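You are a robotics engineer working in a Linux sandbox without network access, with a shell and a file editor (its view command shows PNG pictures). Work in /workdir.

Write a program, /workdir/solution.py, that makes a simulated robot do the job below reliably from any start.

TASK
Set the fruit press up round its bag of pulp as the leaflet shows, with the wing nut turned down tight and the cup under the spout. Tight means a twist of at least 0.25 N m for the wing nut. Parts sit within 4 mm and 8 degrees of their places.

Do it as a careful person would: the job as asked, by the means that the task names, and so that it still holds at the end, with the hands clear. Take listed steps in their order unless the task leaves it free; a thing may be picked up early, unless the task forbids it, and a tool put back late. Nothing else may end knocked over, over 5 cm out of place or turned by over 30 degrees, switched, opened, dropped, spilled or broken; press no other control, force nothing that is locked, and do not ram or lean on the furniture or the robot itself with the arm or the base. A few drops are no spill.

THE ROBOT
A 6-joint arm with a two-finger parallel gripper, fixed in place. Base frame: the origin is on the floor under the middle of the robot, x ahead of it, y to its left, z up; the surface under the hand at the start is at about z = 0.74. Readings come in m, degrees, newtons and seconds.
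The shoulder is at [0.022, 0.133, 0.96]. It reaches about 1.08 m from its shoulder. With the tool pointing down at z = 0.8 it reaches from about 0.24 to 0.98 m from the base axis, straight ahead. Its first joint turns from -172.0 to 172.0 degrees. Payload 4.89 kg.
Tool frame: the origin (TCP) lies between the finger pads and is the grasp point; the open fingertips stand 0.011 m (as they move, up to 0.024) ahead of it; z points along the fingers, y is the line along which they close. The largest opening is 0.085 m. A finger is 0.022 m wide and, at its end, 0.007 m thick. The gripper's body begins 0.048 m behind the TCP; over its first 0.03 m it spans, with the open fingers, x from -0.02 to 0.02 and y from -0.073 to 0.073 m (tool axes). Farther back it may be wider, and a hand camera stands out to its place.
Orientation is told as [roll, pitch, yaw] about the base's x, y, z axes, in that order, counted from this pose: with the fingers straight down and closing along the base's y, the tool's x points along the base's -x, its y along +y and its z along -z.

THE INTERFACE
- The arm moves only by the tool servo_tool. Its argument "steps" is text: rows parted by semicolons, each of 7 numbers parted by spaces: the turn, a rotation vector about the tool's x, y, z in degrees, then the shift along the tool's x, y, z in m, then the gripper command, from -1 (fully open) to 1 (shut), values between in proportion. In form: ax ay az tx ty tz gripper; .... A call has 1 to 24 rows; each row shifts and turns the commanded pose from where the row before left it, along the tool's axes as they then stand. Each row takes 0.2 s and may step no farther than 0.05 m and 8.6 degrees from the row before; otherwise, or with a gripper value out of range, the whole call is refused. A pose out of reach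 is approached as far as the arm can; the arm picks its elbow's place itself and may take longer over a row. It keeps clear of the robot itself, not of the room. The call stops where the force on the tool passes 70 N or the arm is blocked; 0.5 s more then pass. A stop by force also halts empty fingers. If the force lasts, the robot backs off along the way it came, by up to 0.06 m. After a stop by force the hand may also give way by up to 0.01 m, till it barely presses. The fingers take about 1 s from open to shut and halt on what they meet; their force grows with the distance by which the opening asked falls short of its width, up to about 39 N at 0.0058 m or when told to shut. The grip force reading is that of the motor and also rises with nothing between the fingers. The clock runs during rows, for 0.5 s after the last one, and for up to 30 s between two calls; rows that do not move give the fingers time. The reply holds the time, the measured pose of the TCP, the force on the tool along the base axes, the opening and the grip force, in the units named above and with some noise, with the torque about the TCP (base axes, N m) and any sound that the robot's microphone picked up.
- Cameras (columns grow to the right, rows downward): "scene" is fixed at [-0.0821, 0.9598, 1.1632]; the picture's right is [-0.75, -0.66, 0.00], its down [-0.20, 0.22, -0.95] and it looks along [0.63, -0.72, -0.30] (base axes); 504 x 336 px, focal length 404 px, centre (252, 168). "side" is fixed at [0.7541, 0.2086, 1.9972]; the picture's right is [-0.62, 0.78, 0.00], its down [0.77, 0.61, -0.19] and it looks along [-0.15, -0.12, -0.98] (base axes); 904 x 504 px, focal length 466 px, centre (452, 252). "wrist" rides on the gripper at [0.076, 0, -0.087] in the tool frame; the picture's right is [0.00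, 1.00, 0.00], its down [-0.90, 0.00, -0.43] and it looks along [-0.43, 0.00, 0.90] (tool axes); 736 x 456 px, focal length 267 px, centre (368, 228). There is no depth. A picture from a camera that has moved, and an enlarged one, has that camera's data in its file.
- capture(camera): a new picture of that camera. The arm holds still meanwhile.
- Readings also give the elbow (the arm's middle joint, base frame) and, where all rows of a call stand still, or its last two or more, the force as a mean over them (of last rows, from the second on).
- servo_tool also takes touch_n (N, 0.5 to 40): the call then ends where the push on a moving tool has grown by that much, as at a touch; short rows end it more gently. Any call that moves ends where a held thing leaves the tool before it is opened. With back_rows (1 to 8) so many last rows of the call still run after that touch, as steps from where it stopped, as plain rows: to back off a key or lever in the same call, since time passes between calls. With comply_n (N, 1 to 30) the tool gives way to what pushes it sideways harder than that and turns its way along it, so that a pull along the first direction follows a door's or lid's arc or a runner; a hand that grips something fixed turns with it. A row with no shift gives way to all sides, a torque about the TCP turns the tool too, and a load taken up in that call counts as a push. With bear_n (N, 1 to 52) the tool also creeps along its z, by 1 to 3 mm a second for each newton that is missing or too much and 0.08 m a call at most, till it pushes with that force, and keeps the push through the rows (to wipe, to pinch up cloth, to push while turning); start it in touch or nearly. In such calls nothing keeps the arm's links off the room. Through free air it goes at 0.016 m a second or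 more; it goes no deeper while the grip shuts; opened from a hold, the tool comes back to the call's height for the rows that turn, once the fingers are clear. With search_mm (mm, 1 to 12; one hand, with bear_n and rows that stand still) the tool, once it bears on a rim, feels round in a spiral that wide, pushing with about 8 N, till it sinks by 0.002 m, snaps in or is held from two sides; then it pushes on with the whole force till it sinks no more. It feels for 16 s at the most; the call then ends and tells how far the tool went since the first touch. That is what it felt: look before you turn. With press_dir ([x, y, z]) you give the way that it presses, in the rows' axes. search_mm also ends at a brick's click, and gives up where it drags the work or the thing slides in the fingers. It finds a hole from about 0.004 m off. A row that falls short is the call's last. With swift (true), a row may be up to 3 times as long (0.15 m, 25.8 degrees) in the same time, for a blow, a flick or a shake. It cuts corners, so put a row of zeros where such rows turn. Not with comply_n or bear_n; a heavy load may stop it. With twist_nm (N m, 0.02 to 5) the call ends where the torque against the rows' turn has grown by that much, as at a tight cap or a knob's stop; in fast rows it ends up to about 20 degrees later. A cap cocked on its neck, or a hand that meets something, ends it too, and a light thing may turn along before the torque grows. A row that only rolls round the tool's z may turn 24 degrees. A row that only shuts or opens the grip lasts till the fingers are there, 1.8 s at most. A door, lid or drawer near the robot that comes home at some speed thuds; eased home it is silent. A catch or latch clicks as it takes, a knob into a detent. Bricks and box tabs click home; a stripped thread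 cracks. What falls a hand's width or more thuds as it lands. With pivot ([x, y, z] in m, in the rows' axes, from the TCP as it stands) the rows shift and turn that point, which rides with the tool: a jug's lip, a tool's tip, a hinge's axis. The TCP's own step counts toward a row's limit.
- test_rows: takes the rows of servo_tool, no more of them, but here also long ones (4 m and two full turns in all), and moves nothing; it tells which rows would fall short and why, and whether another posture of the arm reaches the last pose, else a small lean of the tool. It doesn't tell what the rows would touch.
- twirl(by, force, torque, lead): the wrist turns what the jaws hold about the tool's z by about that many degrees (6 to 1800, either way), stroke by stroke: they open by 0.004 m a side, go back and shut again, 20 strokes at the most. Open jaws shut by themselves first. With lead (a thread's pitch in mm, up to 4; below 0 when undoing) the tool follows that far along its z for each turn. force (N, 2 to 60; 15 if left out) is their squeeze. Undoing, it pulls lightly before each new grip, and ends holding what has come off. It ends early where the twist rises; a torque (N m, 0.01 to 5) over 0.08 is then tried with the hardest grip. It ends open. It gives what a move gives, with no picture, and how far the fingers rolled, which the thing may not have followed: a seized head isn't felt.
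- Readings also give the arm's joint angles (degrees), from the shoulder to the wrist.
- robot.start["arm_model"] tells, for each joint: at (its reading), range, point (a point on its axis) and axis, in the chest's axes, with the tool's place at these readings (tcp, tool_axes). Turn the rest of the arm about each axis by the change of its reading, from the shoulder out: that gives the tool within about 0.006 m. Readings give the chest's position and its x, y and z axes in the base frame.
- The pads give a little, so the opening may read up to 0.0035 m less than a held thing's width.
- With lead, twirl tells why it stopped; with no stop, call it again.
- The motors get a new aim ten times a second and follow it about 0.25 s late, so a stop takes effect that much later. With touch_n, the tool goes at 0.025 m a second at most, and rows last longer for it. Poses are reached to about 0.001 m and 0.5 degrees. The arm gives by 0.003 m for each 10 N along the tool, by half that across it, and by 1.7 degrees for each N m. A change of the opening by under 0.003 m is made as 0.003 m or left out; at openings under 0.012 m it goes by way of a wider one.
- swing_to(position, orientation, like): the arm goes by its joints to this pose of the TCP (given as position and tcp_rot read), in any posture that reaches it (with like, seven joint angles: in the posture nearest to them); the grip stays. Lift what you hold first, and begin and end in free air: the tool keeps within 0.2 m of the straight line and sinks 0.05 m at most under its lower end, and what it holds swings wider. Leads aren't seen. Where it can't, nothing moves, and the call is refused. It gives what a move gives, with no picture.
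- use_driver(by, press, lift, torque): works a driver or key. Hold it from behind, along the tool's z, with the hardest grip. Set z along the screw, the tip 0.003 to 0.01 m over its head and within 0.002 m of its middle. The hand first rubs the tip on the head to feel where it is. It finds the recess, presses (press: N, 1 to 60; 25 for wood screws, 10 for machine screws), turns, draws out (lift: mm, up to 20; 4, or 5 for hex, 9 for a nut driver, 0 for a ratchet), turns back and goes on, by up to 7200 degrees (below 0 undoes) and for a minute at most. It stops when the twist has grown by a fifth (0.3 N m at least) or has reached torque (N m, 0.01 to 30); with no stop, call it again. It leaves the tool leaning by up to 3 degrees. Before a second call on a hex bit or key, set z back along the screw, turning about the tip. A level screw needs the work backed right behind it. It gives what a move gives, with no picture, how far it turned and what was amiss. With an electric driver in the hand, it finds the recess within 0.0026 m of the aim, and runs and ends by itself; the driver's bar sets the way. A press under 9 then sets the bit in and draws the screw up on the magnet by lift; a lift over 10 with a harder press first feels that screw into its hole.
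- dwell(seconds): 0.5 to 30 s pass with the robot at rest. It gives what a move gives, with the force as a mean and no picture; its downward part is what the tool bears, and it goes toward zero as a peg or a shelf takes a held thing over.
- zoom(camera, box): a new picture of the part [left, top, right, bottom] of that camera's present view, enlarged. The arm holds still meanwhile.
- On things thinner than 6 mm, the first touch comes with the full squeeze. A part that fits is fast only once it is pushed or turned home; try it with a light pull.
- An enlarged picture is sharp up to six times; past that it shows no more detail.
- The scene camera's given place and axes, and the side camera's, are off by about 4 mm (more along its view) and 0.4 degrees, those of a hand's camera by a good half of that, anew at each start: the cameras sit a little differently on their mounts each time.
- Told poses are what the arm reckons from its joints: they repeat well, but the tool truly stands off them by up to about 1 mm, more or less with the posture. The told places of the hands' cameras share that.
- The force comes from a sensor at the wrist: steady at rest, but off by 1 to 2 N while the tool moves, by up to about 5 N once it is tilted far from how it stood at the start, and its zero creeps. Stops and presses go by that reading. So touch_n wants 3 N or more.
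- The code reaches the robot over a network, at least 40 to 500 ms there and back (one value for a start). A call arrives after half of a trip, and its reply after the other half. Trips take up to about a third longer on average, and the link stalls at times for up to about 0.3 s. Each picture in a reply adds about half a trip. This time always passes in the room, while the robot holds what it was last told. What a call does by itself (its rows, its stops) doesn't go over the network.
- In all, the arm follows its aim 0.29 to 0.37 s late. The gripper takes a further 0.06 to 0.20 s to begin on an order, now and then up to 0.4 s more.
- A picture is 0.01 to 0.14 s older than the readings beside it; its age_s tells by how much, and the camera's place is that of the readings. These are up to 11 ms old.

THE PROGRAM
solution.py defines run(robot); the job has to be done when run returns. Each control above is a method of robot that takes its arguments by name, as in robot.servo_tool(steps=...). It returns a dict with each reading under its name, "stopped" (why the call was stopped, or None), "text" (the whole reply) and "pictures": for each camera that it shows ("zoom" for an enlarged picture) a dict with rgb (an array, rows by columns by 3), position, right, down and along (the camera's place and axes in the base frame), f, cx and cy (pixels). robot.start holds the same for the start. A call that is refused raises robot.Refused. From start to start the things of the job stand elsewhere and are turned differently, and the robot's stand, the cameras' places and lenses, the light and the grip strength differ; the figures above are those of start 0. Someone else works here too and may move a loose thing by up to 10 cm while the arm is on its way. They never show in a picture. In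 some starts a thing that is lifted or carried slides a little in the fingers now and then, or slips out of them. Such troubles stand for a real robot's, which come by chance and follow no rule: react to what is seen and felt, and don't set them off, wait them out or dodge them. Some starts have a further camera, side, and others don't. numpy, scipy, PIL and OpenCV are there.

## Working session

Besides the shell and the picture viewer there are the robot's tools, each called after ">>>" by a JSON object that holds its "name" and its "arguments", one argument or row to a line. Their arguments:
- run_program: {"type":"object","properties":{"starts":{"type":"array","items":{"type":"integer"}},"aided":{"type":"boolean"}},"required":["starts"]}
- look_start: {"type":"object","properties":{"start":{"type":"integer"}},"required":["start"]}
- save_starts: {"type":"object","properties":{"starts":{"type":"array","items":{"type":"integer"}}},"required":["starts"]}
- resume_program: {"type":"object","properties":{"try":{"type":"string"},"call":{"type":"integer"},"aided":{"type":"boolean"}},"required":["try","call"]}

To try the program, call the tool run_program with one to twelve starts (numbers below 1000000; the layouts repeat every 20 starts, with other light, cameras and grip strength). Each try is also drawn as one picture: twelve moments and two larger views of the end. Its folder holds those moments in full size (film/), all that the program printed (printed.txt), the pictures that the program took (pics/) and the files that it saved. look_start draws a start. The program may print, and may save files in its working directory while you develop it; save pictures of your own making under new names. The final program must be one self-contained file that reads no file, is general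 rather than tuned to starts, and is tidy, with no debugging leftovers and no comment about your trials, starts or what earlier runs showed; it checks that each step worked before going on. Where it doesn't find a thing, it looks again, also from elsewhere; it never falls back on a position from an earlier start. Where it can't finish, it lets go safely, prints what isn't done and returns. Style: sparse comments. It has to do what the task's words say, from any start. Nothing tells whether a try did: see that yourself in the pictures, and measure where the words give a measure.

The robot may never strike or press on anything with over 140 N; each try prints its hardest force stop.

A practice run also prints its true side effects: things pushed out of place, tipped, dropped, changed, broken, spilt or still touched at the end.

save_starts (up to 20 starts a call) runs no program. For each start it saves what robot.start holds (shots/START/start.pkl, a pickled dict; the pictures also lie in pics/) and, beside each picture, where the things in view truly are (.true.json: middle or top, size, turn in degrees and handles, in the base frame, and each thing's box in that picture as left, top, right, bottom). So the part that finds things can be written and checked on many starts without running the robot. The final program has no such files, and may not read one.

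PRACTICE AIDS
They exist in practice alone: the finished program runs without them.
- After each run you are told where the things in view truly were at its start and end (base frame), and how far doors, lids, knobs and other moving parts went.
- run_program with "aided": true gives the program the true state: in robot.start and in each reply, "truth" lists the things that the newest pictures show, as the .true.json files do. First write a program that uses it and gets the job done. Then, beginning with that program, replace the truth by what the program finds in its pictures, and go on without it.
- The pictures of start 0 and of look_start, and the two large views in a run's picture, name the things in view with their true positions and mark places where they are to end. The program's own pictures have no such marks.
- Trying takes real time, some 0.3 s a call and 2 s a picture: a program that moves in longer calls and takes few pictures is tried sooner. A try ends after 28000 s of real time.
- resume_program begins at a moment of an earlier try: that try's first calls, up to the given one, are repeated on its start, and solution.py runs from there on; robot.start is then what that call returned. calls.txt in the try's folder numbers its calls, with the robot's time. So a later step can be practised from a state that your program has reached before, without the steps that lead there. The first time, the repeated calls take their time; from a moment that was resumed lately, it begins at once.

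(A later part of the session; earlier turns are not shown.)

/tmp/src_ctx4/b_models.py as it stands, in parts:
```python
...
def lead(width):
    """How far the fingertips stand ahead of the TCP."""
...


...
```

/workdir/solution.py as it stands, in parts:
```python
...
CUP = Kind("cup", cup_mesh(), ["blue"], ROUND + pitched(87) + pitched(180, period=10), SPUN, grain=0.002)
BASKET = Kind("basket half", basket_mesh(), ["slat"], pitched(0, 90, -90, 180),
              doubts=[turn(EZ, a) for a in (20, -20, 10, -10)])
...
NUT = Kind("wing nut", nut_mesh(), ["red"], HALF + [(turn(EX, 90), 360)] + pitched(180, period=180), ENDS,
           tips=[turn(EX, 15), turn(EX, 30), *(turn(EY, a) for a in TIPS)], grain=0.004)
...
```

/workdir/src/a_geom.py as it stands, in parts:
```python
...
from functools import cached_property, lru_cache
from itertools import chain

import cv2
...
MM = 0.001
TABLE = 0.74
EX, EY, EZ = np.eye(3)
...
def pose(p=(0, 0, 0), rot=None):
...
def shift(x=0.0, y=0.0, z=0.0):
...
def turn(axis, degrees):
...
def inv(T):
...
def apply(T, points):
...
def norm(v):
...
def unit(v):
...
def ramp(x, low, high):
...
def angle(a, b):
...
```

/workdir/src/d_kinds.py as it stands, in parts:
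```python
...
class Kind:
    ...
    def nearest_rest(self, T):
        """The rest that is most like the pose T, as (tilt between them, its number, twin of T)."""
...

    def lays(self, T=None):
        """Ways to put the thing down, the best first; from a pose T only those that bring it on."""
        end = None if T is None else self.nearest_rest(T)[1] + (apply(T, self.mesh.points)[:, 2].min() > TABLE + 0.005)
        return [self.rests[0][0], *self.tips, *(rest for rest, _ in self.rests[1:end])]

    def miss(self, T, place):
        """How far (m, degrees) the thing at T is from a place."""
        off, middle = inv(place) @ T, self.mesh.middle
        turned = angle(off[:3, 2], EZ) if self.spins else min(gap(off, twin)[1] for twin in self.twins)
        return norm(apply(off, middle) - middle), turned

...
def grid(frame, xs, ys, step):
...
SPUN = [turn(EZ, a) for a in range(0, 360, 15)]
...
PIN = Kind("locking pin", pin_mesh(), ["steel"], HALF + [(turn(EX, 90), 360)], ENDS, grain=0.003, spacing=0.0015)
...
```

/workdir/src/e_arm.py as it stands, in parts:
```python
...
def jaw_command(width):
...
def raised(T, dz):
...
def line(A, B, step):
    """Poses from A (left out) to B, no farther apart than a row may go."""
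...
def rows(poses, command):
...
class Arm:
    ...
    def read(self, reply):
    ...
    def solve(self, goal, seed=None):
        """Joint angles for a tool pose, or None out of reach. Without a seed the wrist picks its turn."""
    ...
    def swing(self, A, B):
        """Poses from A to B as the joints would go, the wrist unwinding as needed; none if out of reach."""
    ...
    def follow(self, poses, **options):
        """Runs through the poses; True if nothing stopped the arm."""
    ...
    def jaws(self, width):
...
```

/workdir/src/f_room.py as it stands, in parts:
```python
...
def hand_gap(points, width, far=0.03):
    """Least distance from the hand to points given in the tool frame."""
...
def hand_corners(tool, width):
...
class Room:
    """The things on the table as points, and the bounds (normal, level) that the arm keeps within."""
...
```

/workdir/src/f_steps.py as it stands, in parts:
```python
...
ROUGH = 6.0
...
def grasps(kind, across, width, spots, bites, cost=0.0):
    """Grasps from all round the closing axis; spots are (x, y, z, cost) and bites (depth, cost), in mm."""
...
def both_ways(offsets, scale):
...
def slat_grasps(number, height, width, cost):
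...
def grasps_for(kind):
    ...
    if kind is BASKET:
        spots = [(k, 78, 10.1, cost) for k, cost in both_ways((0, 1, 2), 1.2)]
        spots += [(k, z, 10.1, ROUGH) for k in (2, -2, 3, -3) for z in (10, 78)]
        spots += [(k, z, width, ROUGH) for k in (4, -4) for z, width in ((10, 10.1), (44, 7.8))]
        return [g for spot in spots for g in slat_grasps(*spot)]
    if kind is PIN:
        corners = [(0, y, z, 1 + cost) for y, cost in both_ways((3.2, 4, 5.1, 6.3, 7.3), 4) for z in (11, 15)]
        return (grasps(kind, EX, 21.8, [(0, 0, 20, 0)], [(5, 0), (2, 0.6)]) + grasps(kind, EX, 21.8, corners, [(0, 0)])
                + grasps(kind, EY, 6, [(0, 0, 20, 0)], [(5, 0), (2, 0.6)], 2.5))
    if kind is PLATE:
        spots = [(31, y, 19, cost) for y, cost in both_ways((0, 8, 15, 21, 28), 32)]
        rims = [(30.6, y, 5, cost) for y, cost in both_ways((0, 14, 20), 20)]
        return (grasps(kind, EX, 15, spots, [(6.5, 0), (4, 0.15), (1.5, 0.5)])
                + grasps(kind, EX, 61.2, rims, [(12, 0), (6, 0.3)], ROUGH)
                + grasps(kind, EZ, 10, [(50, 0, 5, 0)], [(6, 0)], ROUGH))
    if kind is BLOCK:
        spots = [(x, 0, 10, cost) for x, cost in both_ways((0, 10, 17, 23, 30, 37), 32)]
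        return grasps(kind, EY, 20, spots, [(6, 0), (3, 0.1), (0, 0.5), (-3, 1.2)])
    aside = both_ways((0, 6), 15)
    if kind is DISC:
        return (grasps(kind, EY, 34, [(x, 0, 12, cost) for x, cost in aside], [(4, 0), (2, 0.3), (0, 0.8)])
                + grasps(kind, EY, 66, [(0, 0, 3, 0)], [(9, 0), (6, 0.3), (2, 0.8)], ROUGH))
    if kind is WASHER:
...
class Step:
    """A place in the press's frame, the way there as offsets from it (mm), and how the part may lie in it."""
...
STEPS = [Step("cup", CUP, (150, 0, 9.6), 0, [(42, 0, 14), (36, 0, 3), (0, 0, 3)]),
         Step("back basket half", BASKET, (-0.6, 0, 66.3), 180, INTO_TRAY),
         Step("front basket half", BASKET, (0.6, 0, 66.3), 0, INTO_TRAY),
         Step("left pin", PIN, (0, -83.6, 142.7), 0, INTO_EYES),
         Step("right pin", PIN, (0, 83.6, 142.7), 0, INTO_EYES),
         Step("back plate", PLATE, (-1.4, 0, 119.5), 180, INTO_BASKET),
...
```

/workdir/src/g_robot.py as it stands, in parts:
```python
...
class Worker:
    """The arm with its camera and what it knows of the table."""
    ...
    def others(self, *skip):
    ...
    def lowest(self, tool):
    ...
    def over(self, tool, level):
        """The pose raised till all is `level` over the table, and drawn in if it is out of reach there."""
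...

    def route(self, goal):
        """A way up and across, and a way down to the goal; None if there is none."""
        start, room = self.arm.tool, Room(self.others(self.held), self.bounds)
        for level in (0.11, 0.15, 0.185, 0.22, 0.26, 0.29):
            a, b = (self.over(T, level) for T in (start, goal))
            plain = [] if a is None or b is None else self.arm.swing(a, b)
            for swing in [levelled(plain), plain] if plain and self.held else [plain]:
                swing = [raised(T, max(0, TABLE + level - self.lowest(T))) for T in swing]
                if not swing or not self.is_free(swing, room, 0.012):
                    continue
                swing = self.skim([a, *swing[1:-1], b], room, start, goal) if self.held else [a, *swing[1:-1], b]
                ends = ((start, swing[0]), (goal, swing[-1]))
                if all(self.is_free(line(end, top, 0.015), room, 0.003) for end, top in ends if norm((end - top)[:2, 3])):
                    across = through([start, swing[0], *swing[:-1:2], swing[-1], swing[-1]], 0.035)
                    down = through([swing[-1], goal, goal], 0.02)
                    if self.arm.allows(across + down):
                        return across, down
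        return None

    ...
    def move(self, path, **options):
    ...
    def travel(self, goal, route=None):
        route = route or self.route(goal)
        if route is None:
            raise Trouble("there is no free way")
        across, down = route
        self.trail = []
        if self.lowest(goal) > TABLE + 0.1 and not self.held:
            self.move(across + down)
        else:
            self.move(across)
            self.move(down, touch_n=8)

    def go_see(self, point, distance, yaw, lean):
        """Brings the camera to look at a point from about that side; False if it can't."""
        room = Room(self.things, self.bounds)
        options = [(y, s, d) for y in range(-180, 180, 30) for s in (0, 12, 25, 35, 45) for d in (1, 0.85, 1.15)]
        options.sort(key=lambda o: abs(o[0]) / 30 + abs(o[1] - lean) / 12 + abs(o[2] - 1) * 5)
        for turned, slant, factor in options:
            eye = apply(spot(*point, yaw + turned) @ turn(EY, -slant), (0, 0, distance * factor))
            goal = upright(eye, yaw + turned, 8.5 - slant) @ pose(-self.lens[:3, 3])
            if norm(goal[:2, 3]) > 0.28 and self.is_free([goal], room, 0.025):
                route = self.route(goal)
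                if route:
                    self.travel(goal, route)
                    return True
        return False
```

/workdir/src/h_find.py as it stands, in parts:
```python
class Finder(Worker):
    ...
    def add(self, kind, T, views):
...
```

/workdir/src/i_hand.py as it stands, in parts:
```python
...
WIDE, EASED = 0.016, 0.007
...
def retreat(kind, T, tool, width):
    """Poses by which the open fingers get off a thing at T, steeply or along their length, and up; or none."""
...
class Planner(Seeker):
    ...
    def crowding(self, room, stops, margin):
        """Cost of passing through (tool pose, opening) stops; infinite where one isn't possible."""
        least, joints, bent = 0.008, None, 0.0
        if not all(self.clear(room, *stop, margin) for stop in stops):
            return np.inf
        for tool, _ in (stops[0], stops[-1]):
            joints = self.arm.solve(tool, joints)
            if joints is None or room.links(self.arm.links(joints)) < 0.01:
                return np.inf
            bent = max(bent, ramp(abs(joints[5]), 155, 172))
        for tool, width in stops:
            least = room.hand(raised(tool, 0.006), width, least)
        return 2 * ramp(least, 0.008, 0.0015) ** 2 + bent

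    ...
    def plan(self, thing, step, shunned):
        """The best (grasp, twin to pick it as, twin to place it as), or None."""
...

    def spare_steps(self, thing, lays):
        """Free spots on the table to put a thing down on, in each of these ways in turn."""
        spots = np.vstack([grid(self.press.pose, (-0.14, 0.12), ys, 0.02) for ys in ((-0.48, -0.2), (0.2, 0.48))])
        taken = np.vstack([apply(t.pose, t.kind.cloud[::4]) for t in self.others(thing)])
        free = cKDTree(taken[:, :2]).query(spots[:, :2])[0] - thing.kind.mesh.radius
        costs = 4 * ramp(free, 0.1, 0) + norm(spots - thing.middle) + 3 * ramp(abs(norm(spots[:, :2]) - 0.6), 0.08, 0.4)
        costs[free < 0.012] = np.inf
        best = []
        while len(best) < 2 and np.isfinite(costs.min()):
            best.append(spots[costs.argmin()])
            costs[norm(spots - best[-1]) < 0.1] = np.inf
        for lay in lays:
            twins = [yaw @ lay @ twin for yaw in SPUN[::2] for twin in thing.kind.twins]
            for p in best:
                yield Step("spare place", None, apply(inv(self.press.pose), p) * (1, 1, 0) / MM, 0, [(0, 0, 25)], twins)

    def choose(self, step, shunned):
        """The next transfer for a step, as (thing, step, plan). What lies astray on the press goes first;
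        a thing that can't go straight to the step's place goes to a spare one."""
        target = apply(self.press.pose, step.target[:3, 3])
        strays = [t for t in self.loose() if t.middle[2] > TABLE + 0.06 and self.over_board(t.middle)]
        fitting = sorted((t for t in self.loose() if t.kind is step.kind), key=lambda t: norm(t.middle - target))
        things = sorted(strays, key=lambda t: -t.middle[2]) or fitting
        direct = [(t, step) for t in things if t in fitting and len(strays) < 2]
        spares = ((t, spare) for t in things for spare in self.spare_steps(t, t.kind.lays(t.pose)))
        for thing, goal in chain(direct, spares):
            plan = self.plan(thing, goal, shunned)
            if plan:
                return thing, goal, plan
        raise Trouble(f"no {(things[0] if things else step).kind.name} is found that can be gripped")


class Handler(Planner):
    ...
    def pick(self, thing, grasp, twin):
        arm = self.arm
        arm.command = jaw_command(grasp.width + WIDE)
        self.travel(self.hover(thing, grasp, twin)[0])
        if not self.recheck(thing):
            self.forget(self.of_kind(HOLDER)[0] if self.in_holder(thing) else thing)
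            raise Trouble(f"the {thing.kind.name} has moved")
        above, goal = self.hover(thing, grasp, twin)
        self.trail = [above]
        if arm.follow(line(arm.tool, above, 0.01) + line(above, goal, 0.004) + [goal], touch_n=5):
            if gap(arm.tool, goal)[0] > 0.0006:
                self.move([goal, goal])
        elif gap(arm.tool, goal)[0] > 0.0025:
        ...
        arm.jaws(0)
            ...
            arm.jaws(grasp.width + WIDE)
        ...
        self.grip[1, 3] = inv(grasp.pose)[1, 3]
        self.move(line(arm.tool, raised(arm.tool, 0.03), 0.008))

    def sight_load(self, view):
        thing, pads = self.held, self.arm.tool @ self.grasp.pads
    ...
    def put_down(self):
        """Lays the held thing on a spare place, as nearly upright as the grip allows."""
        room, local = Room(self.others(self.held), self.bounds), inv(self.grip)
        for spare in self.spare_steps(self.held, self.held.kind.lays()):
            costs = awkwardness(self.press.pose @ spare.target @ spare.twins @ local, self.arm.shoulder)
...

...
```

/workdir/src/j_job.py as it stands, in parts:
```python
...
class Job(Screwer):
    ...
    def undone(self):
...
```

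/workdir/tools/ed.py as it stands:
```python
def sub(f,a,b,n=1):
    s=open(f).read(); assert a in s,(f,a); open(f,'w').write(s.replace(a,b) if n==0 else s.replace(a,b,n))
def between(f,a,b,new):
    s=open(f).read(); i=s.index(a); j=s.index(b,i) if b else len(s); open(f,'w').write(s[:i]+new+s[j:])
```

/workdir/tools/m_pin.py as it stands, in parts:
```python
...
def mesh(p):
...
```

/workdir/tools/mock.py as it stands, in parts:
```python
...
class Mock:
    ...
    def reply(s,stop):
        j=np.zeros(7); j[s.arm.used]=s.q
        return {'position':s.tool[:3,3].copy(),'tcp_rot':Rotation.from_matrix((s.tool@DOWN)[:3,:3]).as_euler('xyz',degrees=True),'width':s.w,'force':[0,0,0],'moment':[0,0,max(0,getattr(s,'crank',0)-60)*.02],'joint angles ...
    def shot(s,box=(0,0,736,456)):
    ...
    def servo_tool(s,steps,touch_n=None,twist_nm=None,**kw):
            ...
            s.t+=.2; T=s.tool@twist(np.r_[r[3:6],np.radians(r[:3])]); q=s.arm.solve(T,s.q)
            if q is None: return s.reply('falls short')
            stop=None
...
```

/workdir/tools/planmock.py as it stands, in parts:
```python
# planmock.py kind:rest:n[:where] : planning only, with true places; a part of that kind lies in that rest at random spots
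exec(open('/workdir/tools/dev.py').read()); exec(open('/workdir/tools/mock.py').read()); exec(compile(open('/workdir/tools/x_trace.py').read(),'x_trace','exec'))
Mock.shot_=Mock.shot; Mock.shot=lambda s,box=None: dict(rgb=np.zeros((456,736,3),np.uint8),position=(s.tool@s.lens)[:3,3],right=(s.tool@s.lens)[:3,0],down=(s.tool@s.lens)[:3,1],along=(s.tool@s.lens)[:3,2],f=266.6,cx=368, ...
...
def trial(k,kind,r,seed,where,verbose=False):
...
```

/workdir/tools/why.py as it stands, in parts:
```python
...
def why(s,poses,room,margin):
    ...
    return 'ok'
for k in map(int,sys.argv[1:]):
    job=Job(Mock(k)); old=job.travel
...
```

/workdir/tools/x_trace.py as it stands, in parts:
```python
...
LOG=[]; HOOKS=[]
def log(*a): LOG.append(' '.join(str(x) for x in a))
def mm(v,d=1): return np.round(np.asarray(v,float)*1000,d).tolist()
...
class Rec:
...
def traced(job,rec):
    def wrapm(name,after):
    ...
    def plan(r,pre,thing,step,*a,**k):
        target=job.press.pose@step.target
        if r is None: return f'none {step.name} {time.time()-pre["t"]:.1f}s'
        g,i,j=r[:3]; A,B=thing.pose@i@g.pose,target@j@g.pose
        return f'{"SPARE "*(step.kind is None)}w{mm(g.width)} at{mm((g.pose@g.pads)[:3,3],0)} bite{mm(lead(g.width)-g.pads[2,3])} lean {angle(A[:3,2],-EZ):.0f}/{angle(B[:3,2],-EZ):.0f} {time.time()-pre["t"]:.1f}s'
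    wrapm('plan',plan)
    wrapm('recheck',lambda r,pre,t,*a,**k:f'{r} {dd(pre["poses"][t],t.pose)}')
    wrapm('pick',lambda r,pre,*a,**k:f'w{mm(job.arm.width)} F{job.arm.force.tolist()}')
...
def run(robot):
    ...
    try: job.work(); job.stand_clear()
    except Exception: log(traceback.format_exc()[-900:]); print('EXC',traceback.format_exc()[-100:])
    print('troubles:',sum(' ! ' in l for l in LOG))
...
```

```bash
cd /workdir; export OMP_NUM_THREADS=1; cat > /tmp/dbg.py <<'E'
exec(open('/workdir/tools/dev.py').read())
for r in (1,2,3):
  R=BASKET.rests[r][0]; print('rest',r)
  for g in grasps_for(BASKET):
    l0=angle(g.pose[:3,2],-EZ); l1=angle((R@g.pose)[:3,2],-EZ)
    if l0<73 and l1<73:
        points = apply(inv(g.pose), g.kind.cloud)
        A=shift(z=TABLE)@R@g.pose; B=shift(z=TABLE)@g.pose
        za,zb=(hand_corners(X,g.width+WIDE)[:,2].min()-TABLE for X in (A,B))
        if za>0 and zb>0 and (g.pose@g.pads)[1,3]>0 and A[2,0]>0: print(np.round((g.pose@g.pads)[:3,3]*1000),g.width,round(lead(g.width)-g.pads[2,3],3),f'{l1:.0f}/{l0:.0f} cam {A[2,0]:.1f} {B[2,0]:.1f}',[round(1000*float(hand_gap(points,g.width+m,.002)),1) for m in (.005,.016)],round(za*1000),round(zb*1000))
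E
python3 /tmp/dbg.py | head -90
```

```text
rest 1
[36. 60. 10.] 0.0101 0.007 73/20 cam 0.8 -0.3 [-5.9, -4.8] 14 0
[36. 60. 78.] 0.0101 0.011 73/20 cam 0.8 -0.3 [1.2, 2.0] 12 64
[36. 60. 78.] 0.0101 0.007 73/20 cam 0.8 -0.3 [1.2, 2.0] 14 68
[36. 60. 78.] 0.0101 0.011 69/25 cam 0.8 -0.4 [0.7, 2.0] 17 64
[36. 60. 78.] 0.0101 0.007 69/25 cam 0.8 -0.4 [0.7, 2.0] 18 67
[36. 60. 78.] 0.0101 0.011 65/30 cam 0.7 -0.5 [0.4, 2.0] 16 63
[36. 60. 78.] 0.0101 0.007 65/30 cam 0.7 -0.5 [0.4, 2.0] 18 67
[36. 60. 78.] 0.0101 0.011 59/37 cam 0.7 -0.6 [-0.1, 2.0] 16 63
[36. 60. 78.] 0.0101 0.007 59/37 cam 0.7 -0.6 [-0.1, 2.0] 18 66
[36. 60. 78.] 0.0101 0.011 36/70 cam 0.3 -0.9 [-4.5, 0.2] 17 25
[36. 60. 78.] 0.0101 0.007 36/70 cam 0.3 -0.9 [-3.4, 0.7] 21 26
[36. 60. 78.] 0.0101 0.011 39/65 cam 0.4 -0.9 [-2.6, 0.3] 17 38
[36. 60. 78.] 0.0101 0.007 39/65 cam 0.4 -0.9 [-2.9, 1.0] 20 39
[36. 60. 78.] 0.0101 0.011 42/60 cam 0.4 -0.9 [-2.6, 0.5] 17 49
[36. 60. 78.] 0.0101 0.007 42/60 cam 0.4 -0.9 [-2.8, 1.3] 20 51
[36. 60. 78.] 0.0101 0.011 47/53 cam 0.5 -0.8 [-2.0, 2.0] 16 63
[36. 60. 78.] 0.0101 0.007 47/53 cam 0.5 -0.8 [-2.5, 1.3] 19 65
[36. 60. 78.] 0.0101 0.011 53/45 cam 0.6 -0.7 [-0.9, 2.0] 16 63
[36. 60. 78.] 0.0101 0.007 53/45 cam 0.6 -0.7 [-0.9, 2.0] 18 66
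[13. 69. 10.] 0.0101 0.007 70/20 cam 0.9 -0.3 [-6.0, -6.0] 40 0
[13. 68. 44.] 0.0078 0.011 70/20 cam 0.9 -0.3 [-6.4, -5.6] 38 30
[13. 68. 44.] 0.0078 0.007 70/20 cam 0.9 -0.3 [-3.7, -3.5] 40 34
[13. 68. 44.] 0.0078 0.011 65/25 cam 0.9 -0.4 [-6.4, -5.4] 44 30
[13. 68. 44.] 0.0078 0.007 65/25 cam 0.9 -0.4 [-3.7, -3.5] 46 33
[13. 68. 44.] 0.0078 0.011 61/30 cam 0.9 -0.5 [-6.1, -5.3] 44 29
[13. 68. 44.] 0.0078 0.007 61/30 cam 0.9 -0.5 [-3.5, -3.5] 46 33
[13. 68. 44.] 0.0078 0.011 54/37 cam 0.8 -0.6 [-5.1, -3.8] 43 29
[13. 68. 44.] 0.0078 0.007 54/37 cam 0.8 -0.6 [-3.3, -3.5] 46 32
[13. 68. 44.] 0.0078 0.011 27/65 cam 0.4 -0.9 [-0.9, -1.5] 44 4
[13. 68. 44.] 0.0078 0.007 27/65 cam 0.4 -0.9 [-0.9, -1.5] 48 5
[13. 68. 44.] 0.0078 0.011 32/60 cam 0.5 -0.9 [-2.5, -2.2] 44 15
[13. 68. 44.] 0.0078 0.007 32/60 cam 0.5 -0.9 [-2.5, -2.2] 47 17
[13. 68. 44.] 0.0078 0.011 38/53 cam 0.6 -0.8 [-2.8, -2.9] 44 29
[13. 68. 44.] 0.0078 0.007 38/53 cam 0.6 -0.8 [-2.8, -2.9] 47 31
[13. 68. 44.] 0.0078 0.011 46/45 cam 0.7 -0.7 [-3.2, -3.1] 43 29
[13. 68. 44.] 0.0078 0.007 46/45 cam 0.7 -0.7 [-2.9, -3.5] 46 32
rest 2
[66. 24. 78.] 0.0101 0.011 71/70 cam 0.1 -0.9 [-5.9, -5.7] 24 25
[66. 24. 78.] 0.0101 0.007 71/70 cam 0.1 -0.9 [-6.1, -6.0] 25 26
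[66. 24. 78.] 0.0101 0.011 72/65 cam 0.1 -0.9 [-5.9, -5.6] 23 38
[66. 24. 78.] 0.0101 0.007 72/65 cam 0.1 -0.9 [-6.0, -5.9] 24 39
[66. 24. 78.] 0.0101 0.011 73/60 cam 0.2 -0.9 [-6.0, -5.4] 21 49
[66. 24. 78.] 0.0101 0.007 73/60 cam 0.2 -0.9 [-5.5, -5.2] 22 51
[54. 45. 78.] 0.0101 0.011 71/30 cam 0.6 -0.5 [0.3, 2.0] 18 63
[54. 45. 78.] 0.0101 0.007 71/30 cam 0.6 -0.5 [0.3, 2.0] 19 67
[54. 45. 78.] 0.0101 0.011 67/37 cam 0.5 -0.6 [-0.1, 2.0] 22 63
[54. 45. 78.] 0.0101 0.007 67/37 cam 0.5 -0.6 [-0.1, 2.0] 24 66
[54. 45. 78.] 0.0101 0.011 63/45 cam 0.4 -0.7 [-1.7, 0.2] 26 63
[54. 45. 78.] 0.0101 0.007 63/45 cam 0.4 -0.7 [-0.7, 0.8] 27 66
[54. 45. 78.] 0.0101 0.011 53/70 cam 0.2 -0.9 [-5.9, -5.8] 27 25
[54. 45. 78.] 0.0101 0.007 53/70 cam 0.2 -0.9 [-6.4, -5.8] 29 26
[54. 45. 78.] 0.0101 0.011 55/65 cam 0.3 -0.9 [-5.6, -5.7] 26 38
[54. 45. 78.] 0.0101 0.007 55/65 cam 0.3 -0.9 [-6.2, -5.8] 29 39
[54. 45. 78.] 0.0101 0.011 57/60 cam 0.3 -0.9 [-5.6, -5.8] 26 49
[54. 45. 78.] 0.0101 0.007 57/60 cam 0.3 -0.9 [-5.4, -5.7] 28 51
[54. 45. 78.] 0.0101 0.011 59/53 cam 0.4 -0.8 [-5.5, -2.8] 26 63
[54. 45. 78.] 0.0101 0.007 59/53 cam 0.4 -0.8 [-3.5, -2.3] 28 65
[54. 45. 78.] 0.0101 0.011 71/30 cam 0.6 -0.5 [0.3, 2.0] 18 63
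[54. 45. 78.] 0.0101 0.007 71/30 cam 0.6 -0.5 [0.3, 2.0] 19 67
[54. 45. 78.] 0.0101 0.011 67/37 cam 0.5 -0.6 [-0.1, 2.0] 22 63
[54. 45. 78.] 0.0101 0.007 67/37 cam 0.5 -0.6 [-0.1, 2.0] 24 66
[54. 45. 78.] 0.0101 0.011 63/45 cam 0.4 -0.7 [-1.7, 0.2] 26 63
[54. 45. 78.] 0.0101 0.007 63/45 cam 0.4 -0.7 [-0.7, 0.8] 27 66
[54. 45. 78.] 0.0101 0.011 53/70 cam 0.2 -0.9 [-5.9, -5.8] 27 25
[54. 45. 78.] 0.0101 0.007 53/70 cam 0.2 -0.9 [-6.4, -5.8] 29 26
[54. 45. 78.] 0.0101 0.011 55/65 cam 0.3 -0.9 [-5.6, -5.7] 26 38
[54. 45. 78.] 0.0101 0.007 55/65 cam 0.3 -0.9 [-6.2, -5.8] 29 39
[54. 45. 78.] 0.0101 0.011 57/60 cam 0.3 -0.9 [-5.6, -5.8] 26 49
[54. 45. 78.] 0.0101 0.007 57/60 cam 0.3 -0.9 [-5.4, -5.7] 28 51
[54. 45. 78.] 0.0101 0.011 59/53 cam 0.4 -0.8 [-5.5, -2.8] 26 63
[54. 45. 78.] 0.0101 0.007 59/53 cam 0.4 -0.8 [-3.5, -2.3] 28 65
[36. 60. 10.] 0.0101 0.007 73/20 cam 0.8 -0.3 [-6.1, -6.1] 7 0
[36. 60. 78.] 0.0101 0.011 73/20 cam 0.8 -0.3 [1.4, 2.0] 6 64
[36. 60. 78.] 0.0101 0.007 73/20 cam 0.8 -0.3 [1.4, 2.0] 7 68
[36. 60. 78.] 0.0101 0.011 69/25 cam 0.8 -0.4 [1.1, 2.0] 10 64
[36. 60. 78.] 0.0101 0.007 69/25 cam 0.8 -0.4 [1.1, 2.0] 12 67
[36. 60. 78.] 0.0101 0.011 65/30 cam 0.7 -0.5 [0.6, 2.0] 10 63
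[36. 60. 78.] 0.0101 0.007 65/30 cam 0.7 -0.5 [0.6, 2.0] 11 67
[36. 60. 78.] 0.0101 0.011 59/37 cam 0.7 -0.6 [-0.0, 2.0] 9 63
[36. 60. 78.] 0.0101 0.007 59/37 cam 0.7 -0.6 [-0.0, 2.0] 12 66
[36. 60. 78.] 0.0101 0.011 53/45 cam 0.6 -0.7 [-1.7, -0.3] 9 63
[36. 60. 78.] 0.0101 0.007 53/45 cam 0.6 -0.7 [-1.4, -0.3] 12 66
[36. 60. 78.] 0.0101 0.011 36/70 cam 0.3 -0.9 [-5.9, -5.7] 11 25
[36. 60. 78.] 0.0101 0.007 36/70 cam 0.3 -0.9 [-6.2, -5.9] 14 26
[36. 60. 78.] 0.0101 0.011 39/65 cam 0.4 -0.9 [-5.9, -5.8] 10 38
[36. 60. 78.] 0.0101 0.007 39/65 cam 0.4 -0.9 [-6.1, -5.8] 13 39
[36. 60. 78.] 0.0101 0.011 42/60 cam 0.4 -0.9 [-5.9, -5.8] 10 49
[36. 60. 78.] 0.0101 0.007 42/60 cam 0.4 -0.9 [-5.9, -5.7] 13 51
[36. 60. 78.] 0.0101 0.011 47/53 cam 0.5 -0.8 [-5.5, -3.4] 10 63
```

```bash
cd /workdir; export OMP_NUM_THREADS=1; python3 - <<'E'
exec(open('tools/ed.py').read())
between('src/f_steps.py','def slat_grasps','@lru_cache','''def slat_grasps(number, aside, height, width, cost):
    T = turn(EZ, 19.75 * number)
    bites = [(11, 0), (7, 0.6)] + [(3, 1.2)] * (cost >= ROUGH)
    return grasps(BASKET, T[:3, 0], width, [(*apply(T, (65.1 + width / 2, aside, height)), cost)], bites)


''')
between('src/f_steps.py','        spots = [(k, 78, 10.1, cost)','        return [g for spot','''        spots = [(k, 0, 78, 10.1, cost) for k, cost in both_ways((0, 1, 2), 1.2)]
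        spots += [(k, 0, z, 10.1, ROUGH) for k in (2, -2, 3, -3, 4, -4) for z in (10, 78)]
        spots += [(k, 0, 84, 7.8, ROUGH) for k in (2, -2, 3, -3)]
        spots += [(k, k, z, 7.8, ROUGH) for k in (4, -4) for z in (33, 38, 44)]
''')
E
cat > /tmp/dbg.py <<'E'
sys_argv=1
__name__='x'; exec(open('/workdir/tools/planmock.py').read())
for r in (1,2):
  R=BASKET.rests[r][0]; print('rest',r)
  for g in grasps_for(BASKET):
    l0=angle(g.pose[:3,2],-EZ); l1=angle((R@g.pose)[:3,2],-EZ)
    if l0<72 and l1<72 and g.fits:
        A=shift(z=TABLE)@R@g.pose; B=shift(z=TABLE)@g.pose
        za,zb=(hand_corners(X,g.width+WIDE)[:,2].min()-TABLE for X in (A,B))
        if za>0 and zb>0 and (g.pose@g.pads)[1,3]>0 and A[2,0]>0: print(np.round((g.pose@g.pads)[:3,3]*1000),g.width,round(lead(g.width)-g.pads[2,3],3),f'{l1:.0f}/{l0:.0f} cam {A[2,0]:.1f} {B[2,0]:.1f}',round(za*1000),round(zb*1000),len(retreat(BASKET,shift(z=TABLE)@R,A,g.width)),len(retreat(BASKET,shift(z=TABLE),B,g.width)))
E
python3 /tmp/dbg.py | head -60; (timeout 570 python3 tools/planmock.py basket:1:8 > /tmp/o1 2>&1 & timeout 570 python3 tools/planmock.py basket:2:8 > /tmp/o2 2>&1; wait); cat /tmp/o1 /tmp/o2
```

```text
rest 1
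[13. 69. 10.] 0.0101 0.003 46/45 cam 0.7 -0.7 49 0 6 6
[35. 59. 84.] 0.0078 0.003 69/25 cam 0.8 -0.4 21 77 6 6
[35. 59. 84.] 0.0078 0.003 65/30 cam 0.7 -0.5 21 76 6 6
[ 9. 68. 33.] 0.0078 0.003 38/53 cam 0.6 -0.8 54 23 6 6
[ 9. 68. 33.] 0.0078 0.003 46/45 cam 0.7 -0.7 53 23 6 6
[ 9. 68. 38.] 0.0078 0.003 27/65 cam 0.4 -0.9 55 1 6 6
[ 9. 68. 38.] 0.0078 0.003 32/60 cam 0.5 -0.9 55 13 6 6
[ 9. 68. 38.] 0.0078 0.003 38/53 cam 0.6 -0.8 54 28 6 6
rest 2
[36. 60. 78.] 0.0101 0.011 69/25 cam 0.8 -0.4 10 64 6 6
[36. 60. 78.] 0.0101 0.007 69/25 cam 0.8 -0.4 12 67 6 6
[36. 60. 78.] 0.0101 0.003 69/25 cam 0.8 -0.4 13 71 6 6
[53. 44. 84.] 0.0078 0.003 71/30 cam 0.6 -0.5 19 76 6 6
[35. 59. 84.] 0.0078 0.003 69/25 cam 0.8 -0.4 13 77 6 6
[35. 59. 84.] 0.0078 0.003 65/30 cam 0.7 -0.5 13 76 6 6
[35. 59. 84.] 0.0078 0.003 59/37 cam 0.7 -0.6 13 75 6 6
# basket half 1 8 / 8
   True 3/0 [115.0, -230.0, 36.0] yaw142 4s SPARE w7.8 at[9,-68,38] bite7 lean 38/53 0.4s | w10.1 at[70,0,78] bite11 lean 20/20 0.1s
   True 12/7 [88.0, -197.0, 36.0] yaw-74 5s SPARE w7.8 at[9,68,44] bite11 lean 23/70 1.4s | w10.1 at[70,0,78] bite11 lean 20/20 0.1s | ! there is no free way | w10.1 at[70,0,78] bite11 lean 20/20 0.3s
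# basket half 2 4 / 8
   False 3/0 [115.0, -230.0, 36.0] yaw142 3s ! no basket half is found that can be gri
   False 17/2 [97.0, -231.0, 36.0] yaw-57 0s ! no basket half is found that can be gri
   False 4/3 [84.0, -245.0, 36.0] yaw120 0s ! no basket half is found that can be gri
   False 5/6 [8.0, -447.0, 36.0] yaw-122 0s ! no basket half is found that can be gri
```

```bash
cd /workdir; export OMP_NUM_THREADS=1; cat > /tmp/dbg.py <<'E'
__name__='x'; exec(open('/workdir/tools/planmock.py').read())
src=open('/workdir/tools/why.py').read(); exec(src[src.index('def why'):src.index('for k in map')])
old=Worker.route; seen=[0]
def route(s,goal):
    r=old(s,goal)
    if r is None and seen[0]<2:
        seen[0]+=1; room=Room(s.others(s.held),s.bounds); q=s.arm.solve(goal); print('held',s.held and s.held.kind.name,np.round(s.arm.joints).tolist(),q is not None and np.round(q).tolist())
        for level in (0.11,0.185,0.26):
            a,b=(s.over(T,level) for T in (s.arm.tool,goal))
            if a is None or b is None: print(level,'over',a is None,b is None); continue
            print(level,why(s,[raised(T, max(0, TABLE + level - s.lowest(T))) for T in s.arm.swing(a,b)],room,.012),'|',why(s,line(s.arm.tool,a,.015),room,.003),'|',why(s,line(goal,b,.015),room,.003))
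    return r
Worker.route=route
for k,kind,r,seed in ((12,BASKET,1,7),(17,NUT,1,2),(11,CUP,1,4)):
    seen[0]=0; ok,l,job,m=trial(k,kind,r,seed,''); print(ok,l[:200]); print('\n'.join(x[:150] for x in LOG if '!' in x or 'STOP' in x)[:700])
    for name,kw,rep in job.robot.calls:
        if rep['stopped']=='falls short': print(np.round(rep['joint angles']))
print(job.arm.limits)
E
python3 /tmp/dbg.py
```

```text
held None [33.0, 50.0, 47.0, 100.0, 92.0, 34.0] [33.0, 42.0, 79.0, 139.0, 81.0, 154.0]
0.11 20/42 hand 0.0110 in 0.011 | ok | ok
0.185 21/41 hand 0.0112 in 0.011 | ok | ok
0.26 21/43 hand 0.0116 in 0.012 | ok | ok
True 12/7 [88.0, -197.0, 36.0] yaw-74 6s SPARE w7.8 at[9,68,44] bite11 lean 23/70 1.5s | w10.1 at[70,0,78] bite11 lean 20/20 0.1s | ! there is no free way | w10.1 at[70,0,78] bite11 lean 20/20 0.3s
    13 t30 {'touch_n': 4} STOP  z 48.7 F [0, 0, 0] M [0, 0, 0.0] w 7.8
  ! 18 travel Trouble there is no free way
    34 t68 {'touch_n': 4} STOP  z 157.2 F [0, 0, 0] M [0, 0, 0.0] w 11.4
held None [47.0, 47.0, 91.0, 112.0, 146.0, 31.0] [22.0, 15.0, 103.0, 121.0, 91.0, 22.0]
0.11 0/38 links | 0/6 links | ok
0.185 0/37 links | 0/11 links | ok
0.26 0/37 links | 0/16 links | ok
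held None [47.0, 47.0, 91.0, 112.0, 146.0, 31.0] [22.0, 12.0, 100.0, 115.0, 91.0, 22.0]
0.11 0/38 links | 0/6 links | ok
0.185 0/37 links | 0/11 links | ok
0.26 0/37 links | 0/16 links | ok
False 17/2 [172.0, -152.0, 16.0] yaw-57 53s SPARE w11.8 at[-31,0,16] bite7 lean 0/60 0.1s | w32 at[0,0,13] bite8 lean 0/0 0s | ! there is no free way | w32 at[0,0,13] bite8 lean 0/0 0s | ! there is no free 
    12 t24 {'touch_n': 4} STOP  z 30.8 F [0, 0, 0] M [0, 0, 0.0] w 11.7
  ! 14 travel Trouble there is no free way
  ! 16 travel Trouble there is no free way
  ! 18 travel Trouble there is no free way
  ! 20 travel Trouble there is no free way
  ! 22 travel Trouble there is no free way
True 11/4 [49.0, -159.0, 27.0] yaw-27 6s w56.2 at[0,0,31] bite8 lean 22/65 0.8s | ! the arm falls short | w56.2 at[0,0,31] bite8 lean 0/0 0s
    12 t27 {'touch_n': 8} STOP  z 281.4 F [0, 0, 0] M [0, 0, 0.0] w 56.8
  ! 12 move Trouble the arm falls short
    20 t49 {'touch_n': 4} STOP  z 36.1 F [0, 0, 0] M [0, 0, 0.0] w 56.8
    39 t81 {'touch_n': 4} STOP  z 52.7 F [0, 0, 0] M [0, 0, 0.0] w 56.8
[-41.  -9.   0. 152. 177.  31. 128.]
[[-165.  165.]
 [ -90.  107.]
 [  14.  152.]
 [ -61.  268.]
 [-165.  165.]
 [-172.  172.]]
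```

```bash
cd /workdir; export OMP_NUM_THREADS=1; python3 - <<'E'
exec(open('tools/ed.py').read())
between('src/d_kinds.py','    def lays(self, T=None):','    def miss(self','''    def lays(self, end=None):
        """Ways to put the thing down, the best first, each with whether it ends upright; rests up to that number."""
        upright = [(T, True) for T in (self.rests[0][0], *self.tips) if self is not PIN]
        return upright + [(T, False) for T, _ in self.rests[1:end]]

''')
between('src/i_hand.py','    def spare_steps(self, thing, lays):','    def choose(self','''    def spare_spots(self, thing):
        """Two free spots on the table."""
        spots = np.vstack([grid(self.press.pose, (-0.14, 0.12), ys, 0.02) for ys in ((-0.48, -0.2), (0.2, 0.48))])
        taken = np.vstack([apply(t.pose, t.kind.cloud[::4]) for t in self.others(thing)])
        free = cKDTree(taken[:, :2]).query(spots[:, :2])[0] - thing.kind.mesh.radius
        costs = 4 * ramp(free, 0.1, 0) + norm(spots - thing.middle) + 3 * ramp(abs(norm(spots[:, :2]) - 0.6), 0.08, 0.4)
        costs[free < 0.012] = np.inf
        best = []
        while len(best) < 2 and np.isfinite(costs.min()):
            best.append(spots[costs.argmin()])
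            costs[norm(spots - best[-1]) < 0.1] = np.inf
        return best

    def spare_steps(self, thing, lays, step=None):
        """Ways to put a thing on the table; with a step, only such as bring it nearer to that."""
        spots = apply(inv(self.press.pose), np.reshape(self.spare_spots(thing), (-1, 3))) * (1, 1, 0)
        for (lay, upright_then), p in product(lays, spots):
            turns = [yaw @ lay for yaw in SPUN[::2]]
            if step and not upright_then:
                turns = [T for T in turns if self.leads_on(thing, self.press.pose @ pose(p) @ T, step)]
            if turns:
                yield Step("spare place", None, p / MM, 0, [(0, 0, 25)], [T @ twin for T in turns for twin in thing.kind.twins])

    def leads_on(self, thing, T, step):
        """Whether a thing lying at T could go to the step's place or be laid a better way."""
        before, thing.pose = thing.pose, T
        goals = chain([step], self.spare_steps(thing, thing.kind.lays(thing.kind.nearest_rest(T)[1])))
        found = step.kind is not thing.kind or any(self.plan(thing, goal, []) for goal in goals)
        thing.pose = before
        return found

''')
sub('src/i_hand.py',"self.spare_steps(t, t.kind.lays(t.pose)))","self.spare_steps(t, t.kind.lays(max(2, t.kind.nearest_rest(t.pose)[1] + 1)), step))")
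sub('src/i_hand.py',"        spares = ((t, spare) for t in things for spare in self.spare_steps","        spares = ((t, spare) for t in things\n                  for spare in self.spare_steps")
sub('src/i_hand.py',"self.spare_steps(self.held, self.held.kind.lays()):","self.spare_steps(self.held, [*kind.lays(), (kind.rests[0][0], True)]):")
sub('src/i_hand.py',"room, local = Room(self.others(self.held), self.bounds), inv(self.grip)","room, local, kind = Room(self.others(self.held), self.bounds), inv(self.grip), self.held.kind")
sub('src/a_geom.py',"from itertools import chain\n","from itertools import chain, product\n")
sub('src/i_hand.py',"for tool, _ in (stops[0], stops[-1]):","for tool, _ in (stops[0], *stops[3:]):")
sub('src/i_hand.py','''        self.move(line(arm.tool, raised(arm.tool, 0.03), 0.008))

''','''        self.lift()

    def lift(self):
        """Raises the held thing, first drawing it out if it lies under the tray or the spout."""
        points = apply(inv(self.press.pose) @ self.held.pose, self.held.kind.cloud)
        outward = unit(points.mean(0) * (1, 1, 0))
        for distance in np.arange(0, 0.2, 0.005):
            x, y, z = (points + distance * outward).T
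            if z.min() > 0.05 or not np.any((np.hypot(x, y) < 0.1) | ((np.abs(x - 0.1) < 0.046) & (np.abs(y) < 0.016))):
                break
        if distance:
            low = raised(self.arm.tool, 0.003)
            self.move([low] + line(low, pose(self.press.pose[:3, :3] @ outward * distance) @ low, 0.005), touch_n=10)
        self.move(line(self.arm.tool, raised(self.arm.tool, 0.03), 0.008))

''')
# soft bounds
sub('src/g_robot.py','''    def route(self, goal):
        """A way up and across, and a way down to the goal; None if there is none."""
        start, room = self.arm.tool, Room(self.others(self.held), self.bounds)
''','''    def route(self, goal, leeway=0.0):
        """A way up and across, and a way down to the goal; None if there is none."""
        start, room = self.arm.tool, Room(self.others(self.held), [(way, level + leeway) for way, level in self.bounds])
''')
sub('src/g_robot.py',"route = route or self.route(goal)\n","route = route or self.route(goal) or self.route(goal, 0.05)\n")
sub('src/g_robot.py','''                route = self.route(goal)
''','''                route = self.route(goal) or self.route(goal, 0.05)
''')
sub('tools/x_trace.py',"if r is None: return f'none","if job.__dict__.get('ahead'): return\n        if r is None: return f'none")
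sub('tools/x_trace.py',"    wrapm('plan',plan)\n","""    wrapm('plan',plan); lo=job.leads_on
    def leads(*a):
        job.ahead=1; r=lo(*a); job.ahead=0; return r
    job.leads_on=leads
""")
E
cat > tools/x_drop.py <<'E'
# practice only: lets go of parts on the way, to try the recovery
def drops(job,rec):
    rng=np.random.default_rng(int(abs(np.sum(rec.start['pictures']['wrist']['rgb'][::37,::41].astype(int))))); plain=job.travel; used=set()
    def travel(goal,route=None):
        left=job.undone()
        if not job.held or job.held.kind.name not in DROP or left[0] in used or rng.random()>DROP[job.held.kind.name]:
            if job.held: used.add(left[0])
            return plain(goal,route)
        used.add(left[0]); arm=job.arm; across,down=job.route(goal) or job.route(goal,.05); path=across+down; job.trail=[]
        k=int(rng.integers(0,len(path)-2)); s=max(0,k-12); tail=(path[k:]+[path[-1]]*4)[:3]
        if s: arm.follow(path[:s])
        first=[arm.tool]+path[s:k]; text='; '.join(x for x in (rows(first,arm.command),rows([first[-1]]+tail,jaw_command(arm.width+.02))) if x)
        at=apply(inv(job.press.pose)@tail[0]@job.grip,job.held.kind.mesh.points); log('  DROP',rec.n,job.held.kind.name,f'row {k}/{len(path)} at',mm(at.mean(0)[:2],0),'low',mm(at[:,2].min(),0))
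        arm.read(rec.servo_tool(steps=text)); arm.jaws(arm.width+.02); arm.jaws(0); job.move([arm.tool])
    job.travel=travel; old=job.advance
    def advance(step):
        if STEPS.index(step)>=UPTO: raise KeyboardInterrupt
        return old(step)
    job.advance=advance
HOOKS.append(drops)
E
sed -i 's/^    except Exception: log(traceback/    except KeyboardInterrupt: log("END")\n    except Exception: log(traceback/' tools/x_trace.py
(timeout 570 python3 tools/planmock.py cup:2:8 basket:2:4 plate:1:4:t plate:2:4:t plate:3:3:t > /tmp/o1 2>&1 & timeout 570 python3 tools/planmock.py pin:1:8:t nut:1:4:t nut:2:4:t block:1:3:t washer:1:3:t > /tmp/o2 2>&1; wait); cat /tmp/o1 /tmp/o2
```

```text
# cup 2 8 / 8
   True 3/0 [70.0, -488.0, 21.0] yaw142 8s SPARE w56.2 at[0,0,31] bite2 lean 53/42 0.1s | w56.2 at[0,0,22] bite2 lean 34/70 0.3s
   True 10/1 [65.0, -387.0, 21.0] yaw56 13s SPARE w56.2 at[0,0,31] bite2 lean 53/40 0.1s | w56.2 at[0,0,31] bite8 lean 42/45 0.1s | ! the arm falls short | w56.2 at[0,0,31] bite8 lean 0/0 0s
   True 5/6 [168.0, -334.0, 21.0] yaw-122 18s SPARE w56.2 at[0,0,31] bite2 lean 53/40 0.1s | w56.2 at[0,0,31] bite8 lean 27/60 1.3s | ! the arm falls short | w56.2 at[0,0,31] bite8 lean 0/0 0s
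# basket half 2 1 / 4
   False 3/0 [115.0, -230.0, 36.0] yaw142 20s ! no basket half is found that can be gri
   False 17/2 [97.0, -231.0, 36.0] yaw-57 13s ! no basket half is found that can be gri
   False 4/3 [84.0, -245.0, 36.0] yaw120 12s ! no basket half is found that can be gri
# half moon plate 1 4 / 4
   True 3/0 [32.0, 184.0, 31.0] yaw21 8s SPARE w10 at[50,0,5] bite6 lean 30/69 0.2s | w15 at[31,-15,19] bite4 lean 20/20 3.9s
# half moon plate 2 3 / 4
   True 3/0 [32.0, 184.0, 13.0] yaw21 9s SPARE w61.2 at[31,-14,5] bite6 lean 60/65 0.3s | w15 at[31,15,19] bite4 lean 20/20 3.4s
   False 4/3 [97.0, 167.0, 13.0] yaw120 59s ! no half moon plate is found that can be
# half moon plate 3 0 / 3
   False 3/0 [33.0, 180.0, 15.0] yaw21 60s ! no half moon plate is found that can be
   False 10/1 [73.0, 183.0, 15.0] yaw4 44s ! no half moon plate is found that can be
   False 17/2 [-0.0, 146.0, 15.0] yaw159 45s ! no half moon plate is found that can be
# locking pin 1 4 / 8
   False 3/0 [102.0, 153.0, 3.0] yaw-111 10s ! no locking pin is found that can be gri
   False 10/1 [23.0, 170.0, 3.0] yaw-98 6s ! no locking pin is found that can be gri
   False 4/3 [127.0, 139.0, 3.0] yaw133 9s ! no locking pin is found that can be gri
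   False 5/6 [45.0, 130.0, 3.0] yaw-6 5s ! no locking pin is found that can be gri
# wing nut 1 4 / 4
   True 3/0 [36.0, -197.0, 16.0] yaw-90 3s SPARE w11.8 at[-31,0,16] bite7 lean 0/60 0.1s | w32 at[0,0,13] bite8 lean 0/0 0s
# wing nut 2 4 / 4
   True 3/0 [36.0, -197.0, 13.0] yaw-90 3s SPARE w32 at[0,0,13] bite4 lean 53/72 0.1s | w32 at[0,0,13] bite8 lean 0/0 0s
# press block 1 3 / 3
   True 3/0 [19.0, 185.0, 46.0] yaw-85 19s w20 at[30,0,10] bite3 lean 53/37 16.6s
# thrust washer 1 3 / 3
   True 3/0 [96.0, 148.0, 19.0] yaw-85 10s w38 at[-6,0,5] bite3 lean 47/45 7.1s
```

```bash
cd /workdir; export OMP_NUM_THREADS=1; python3 - <<'E'
exec(open('tools/ed.py').read())
sub('src/f_steps.py',"spots += [(k, 0, 84, 7.8, ROUGH) for k in (2, -2, 3, -3)]","spots += [(k, 0, z, 7.8, ROUGH) for k in (2, -2, 3, -3) for z in (4, 84)]")
sub('src/f_steps.py',"""                + grasps(kind, EY, 6, [(0, 0, 20, 0)], [(5, 0), (2, 0.6)], 2.5))""","""                + grasps(kind, EX, 21.8, [(0, 0, 17, 0)], [(1.5, 0)], ROUGH)
                + grasps(kind, EY, 6, [(0, 0, 20, 0)], [(5, 0), (2, 0.6)], 2.5))""")
sub('src/f_steps.py',"grasps(kind, EZ, 10, [(50, 0, 5, 0)], [(6, 0)], ROUGH))","grasps(kind, EZ, 10, [(50, 0, 5, 0), (9, 35, 5, 0), (9, -35, 5, 0)], [(6, 0), (2, 0.5)], ROUGH))")
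E
(timeout 570 python3 tools/planmock.py basket:2:4 plate:3:3:t plate:4:3:t > /tmp/o1 2>&1 & timeout 570 python3 tools/planmock.py pin:1:8:t pin:1:8  > /tmp/o2 2>&1; wait); cat /tmp/o1 /tmp/o2
echo 'DROP={"cup":.5,"basket half":.6,"locking pin":.7}; UPTO=5' > /tmp/cfg.py; python3 tools/build.py tools/x_trace.py /tmp/cfg.py tools/x_drop.py
```

```text
# basket half 2 2 / 4
   False 3/0 [115.0, -230.0, 36.0] yaw142 24s ! no basket half is found that can be gri
   False 4/3 [84.0, -245.0, 36.0] yaw120 14s ! no basket half is found that can be gri
# half moon plate 3 2 / 3
   True 3/0 [33.0, 180.0, 15.0] yaw21 13s SPARE w10 at[9,35,5] bite6 lean 58/72 0.4s | w15 at[31,15,19] bite4 lean 20/20 4.3s
   False 10/1 [73.0, 183.0, 15.0] yaw4 67s ! no half moon plate is found that can be
# half moon plate 4 3 / 3
   True 3/0 [30.0, 188.0, 15.0] yaw21 8s SPARE w10 at[50,0,5] bite2 lean 67/60 0.1s | w15 at[31,-15,19] bite4 lean 20/20 3.9s
# locking pin 1 4 / 8
   False 3/0 [102.0, 153.0, 3.0] yaw-111 9s ! no locking pin is found that can be gri
   False 10/1 [23.0, 170.0, 3.0] yaw-98 6s ! no locking pin is found that can be gri
   False 4/3 [127.0, 139.0, 3.0] yaw133 10s ! no locking pin is found that can be gri
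   False 5/6 [45.0, 130.0, 3.0] yaw-6 5s ! no locking pin is found that can be gri
# locking pin 1 2 / 8
   False 3/0 [72.0, 1.0, 13.0] yaw-27 15s ! no locking pin is found that can be gri
   False 10/1 [120.0, 67.0, 13.0] yaw56 14s ! no locking pin is found that can be gri
   False 4/3 [88.0, 53.0, 13.0] yaw96 14s ! no locking pin is found that can be gri
   False 11/4 [75.0, 33.0, 13.0] yaw-27 13s ! no locking pin is found that can be gri
   False 5/6 [12.0, 65.0, 13.0] yaw-93 10s ! no locking pin is found that can be gri
   False 12/7 [37.0, 53.0, 13.0] yaw11 12s ! no locking pin is found that can be gri
```

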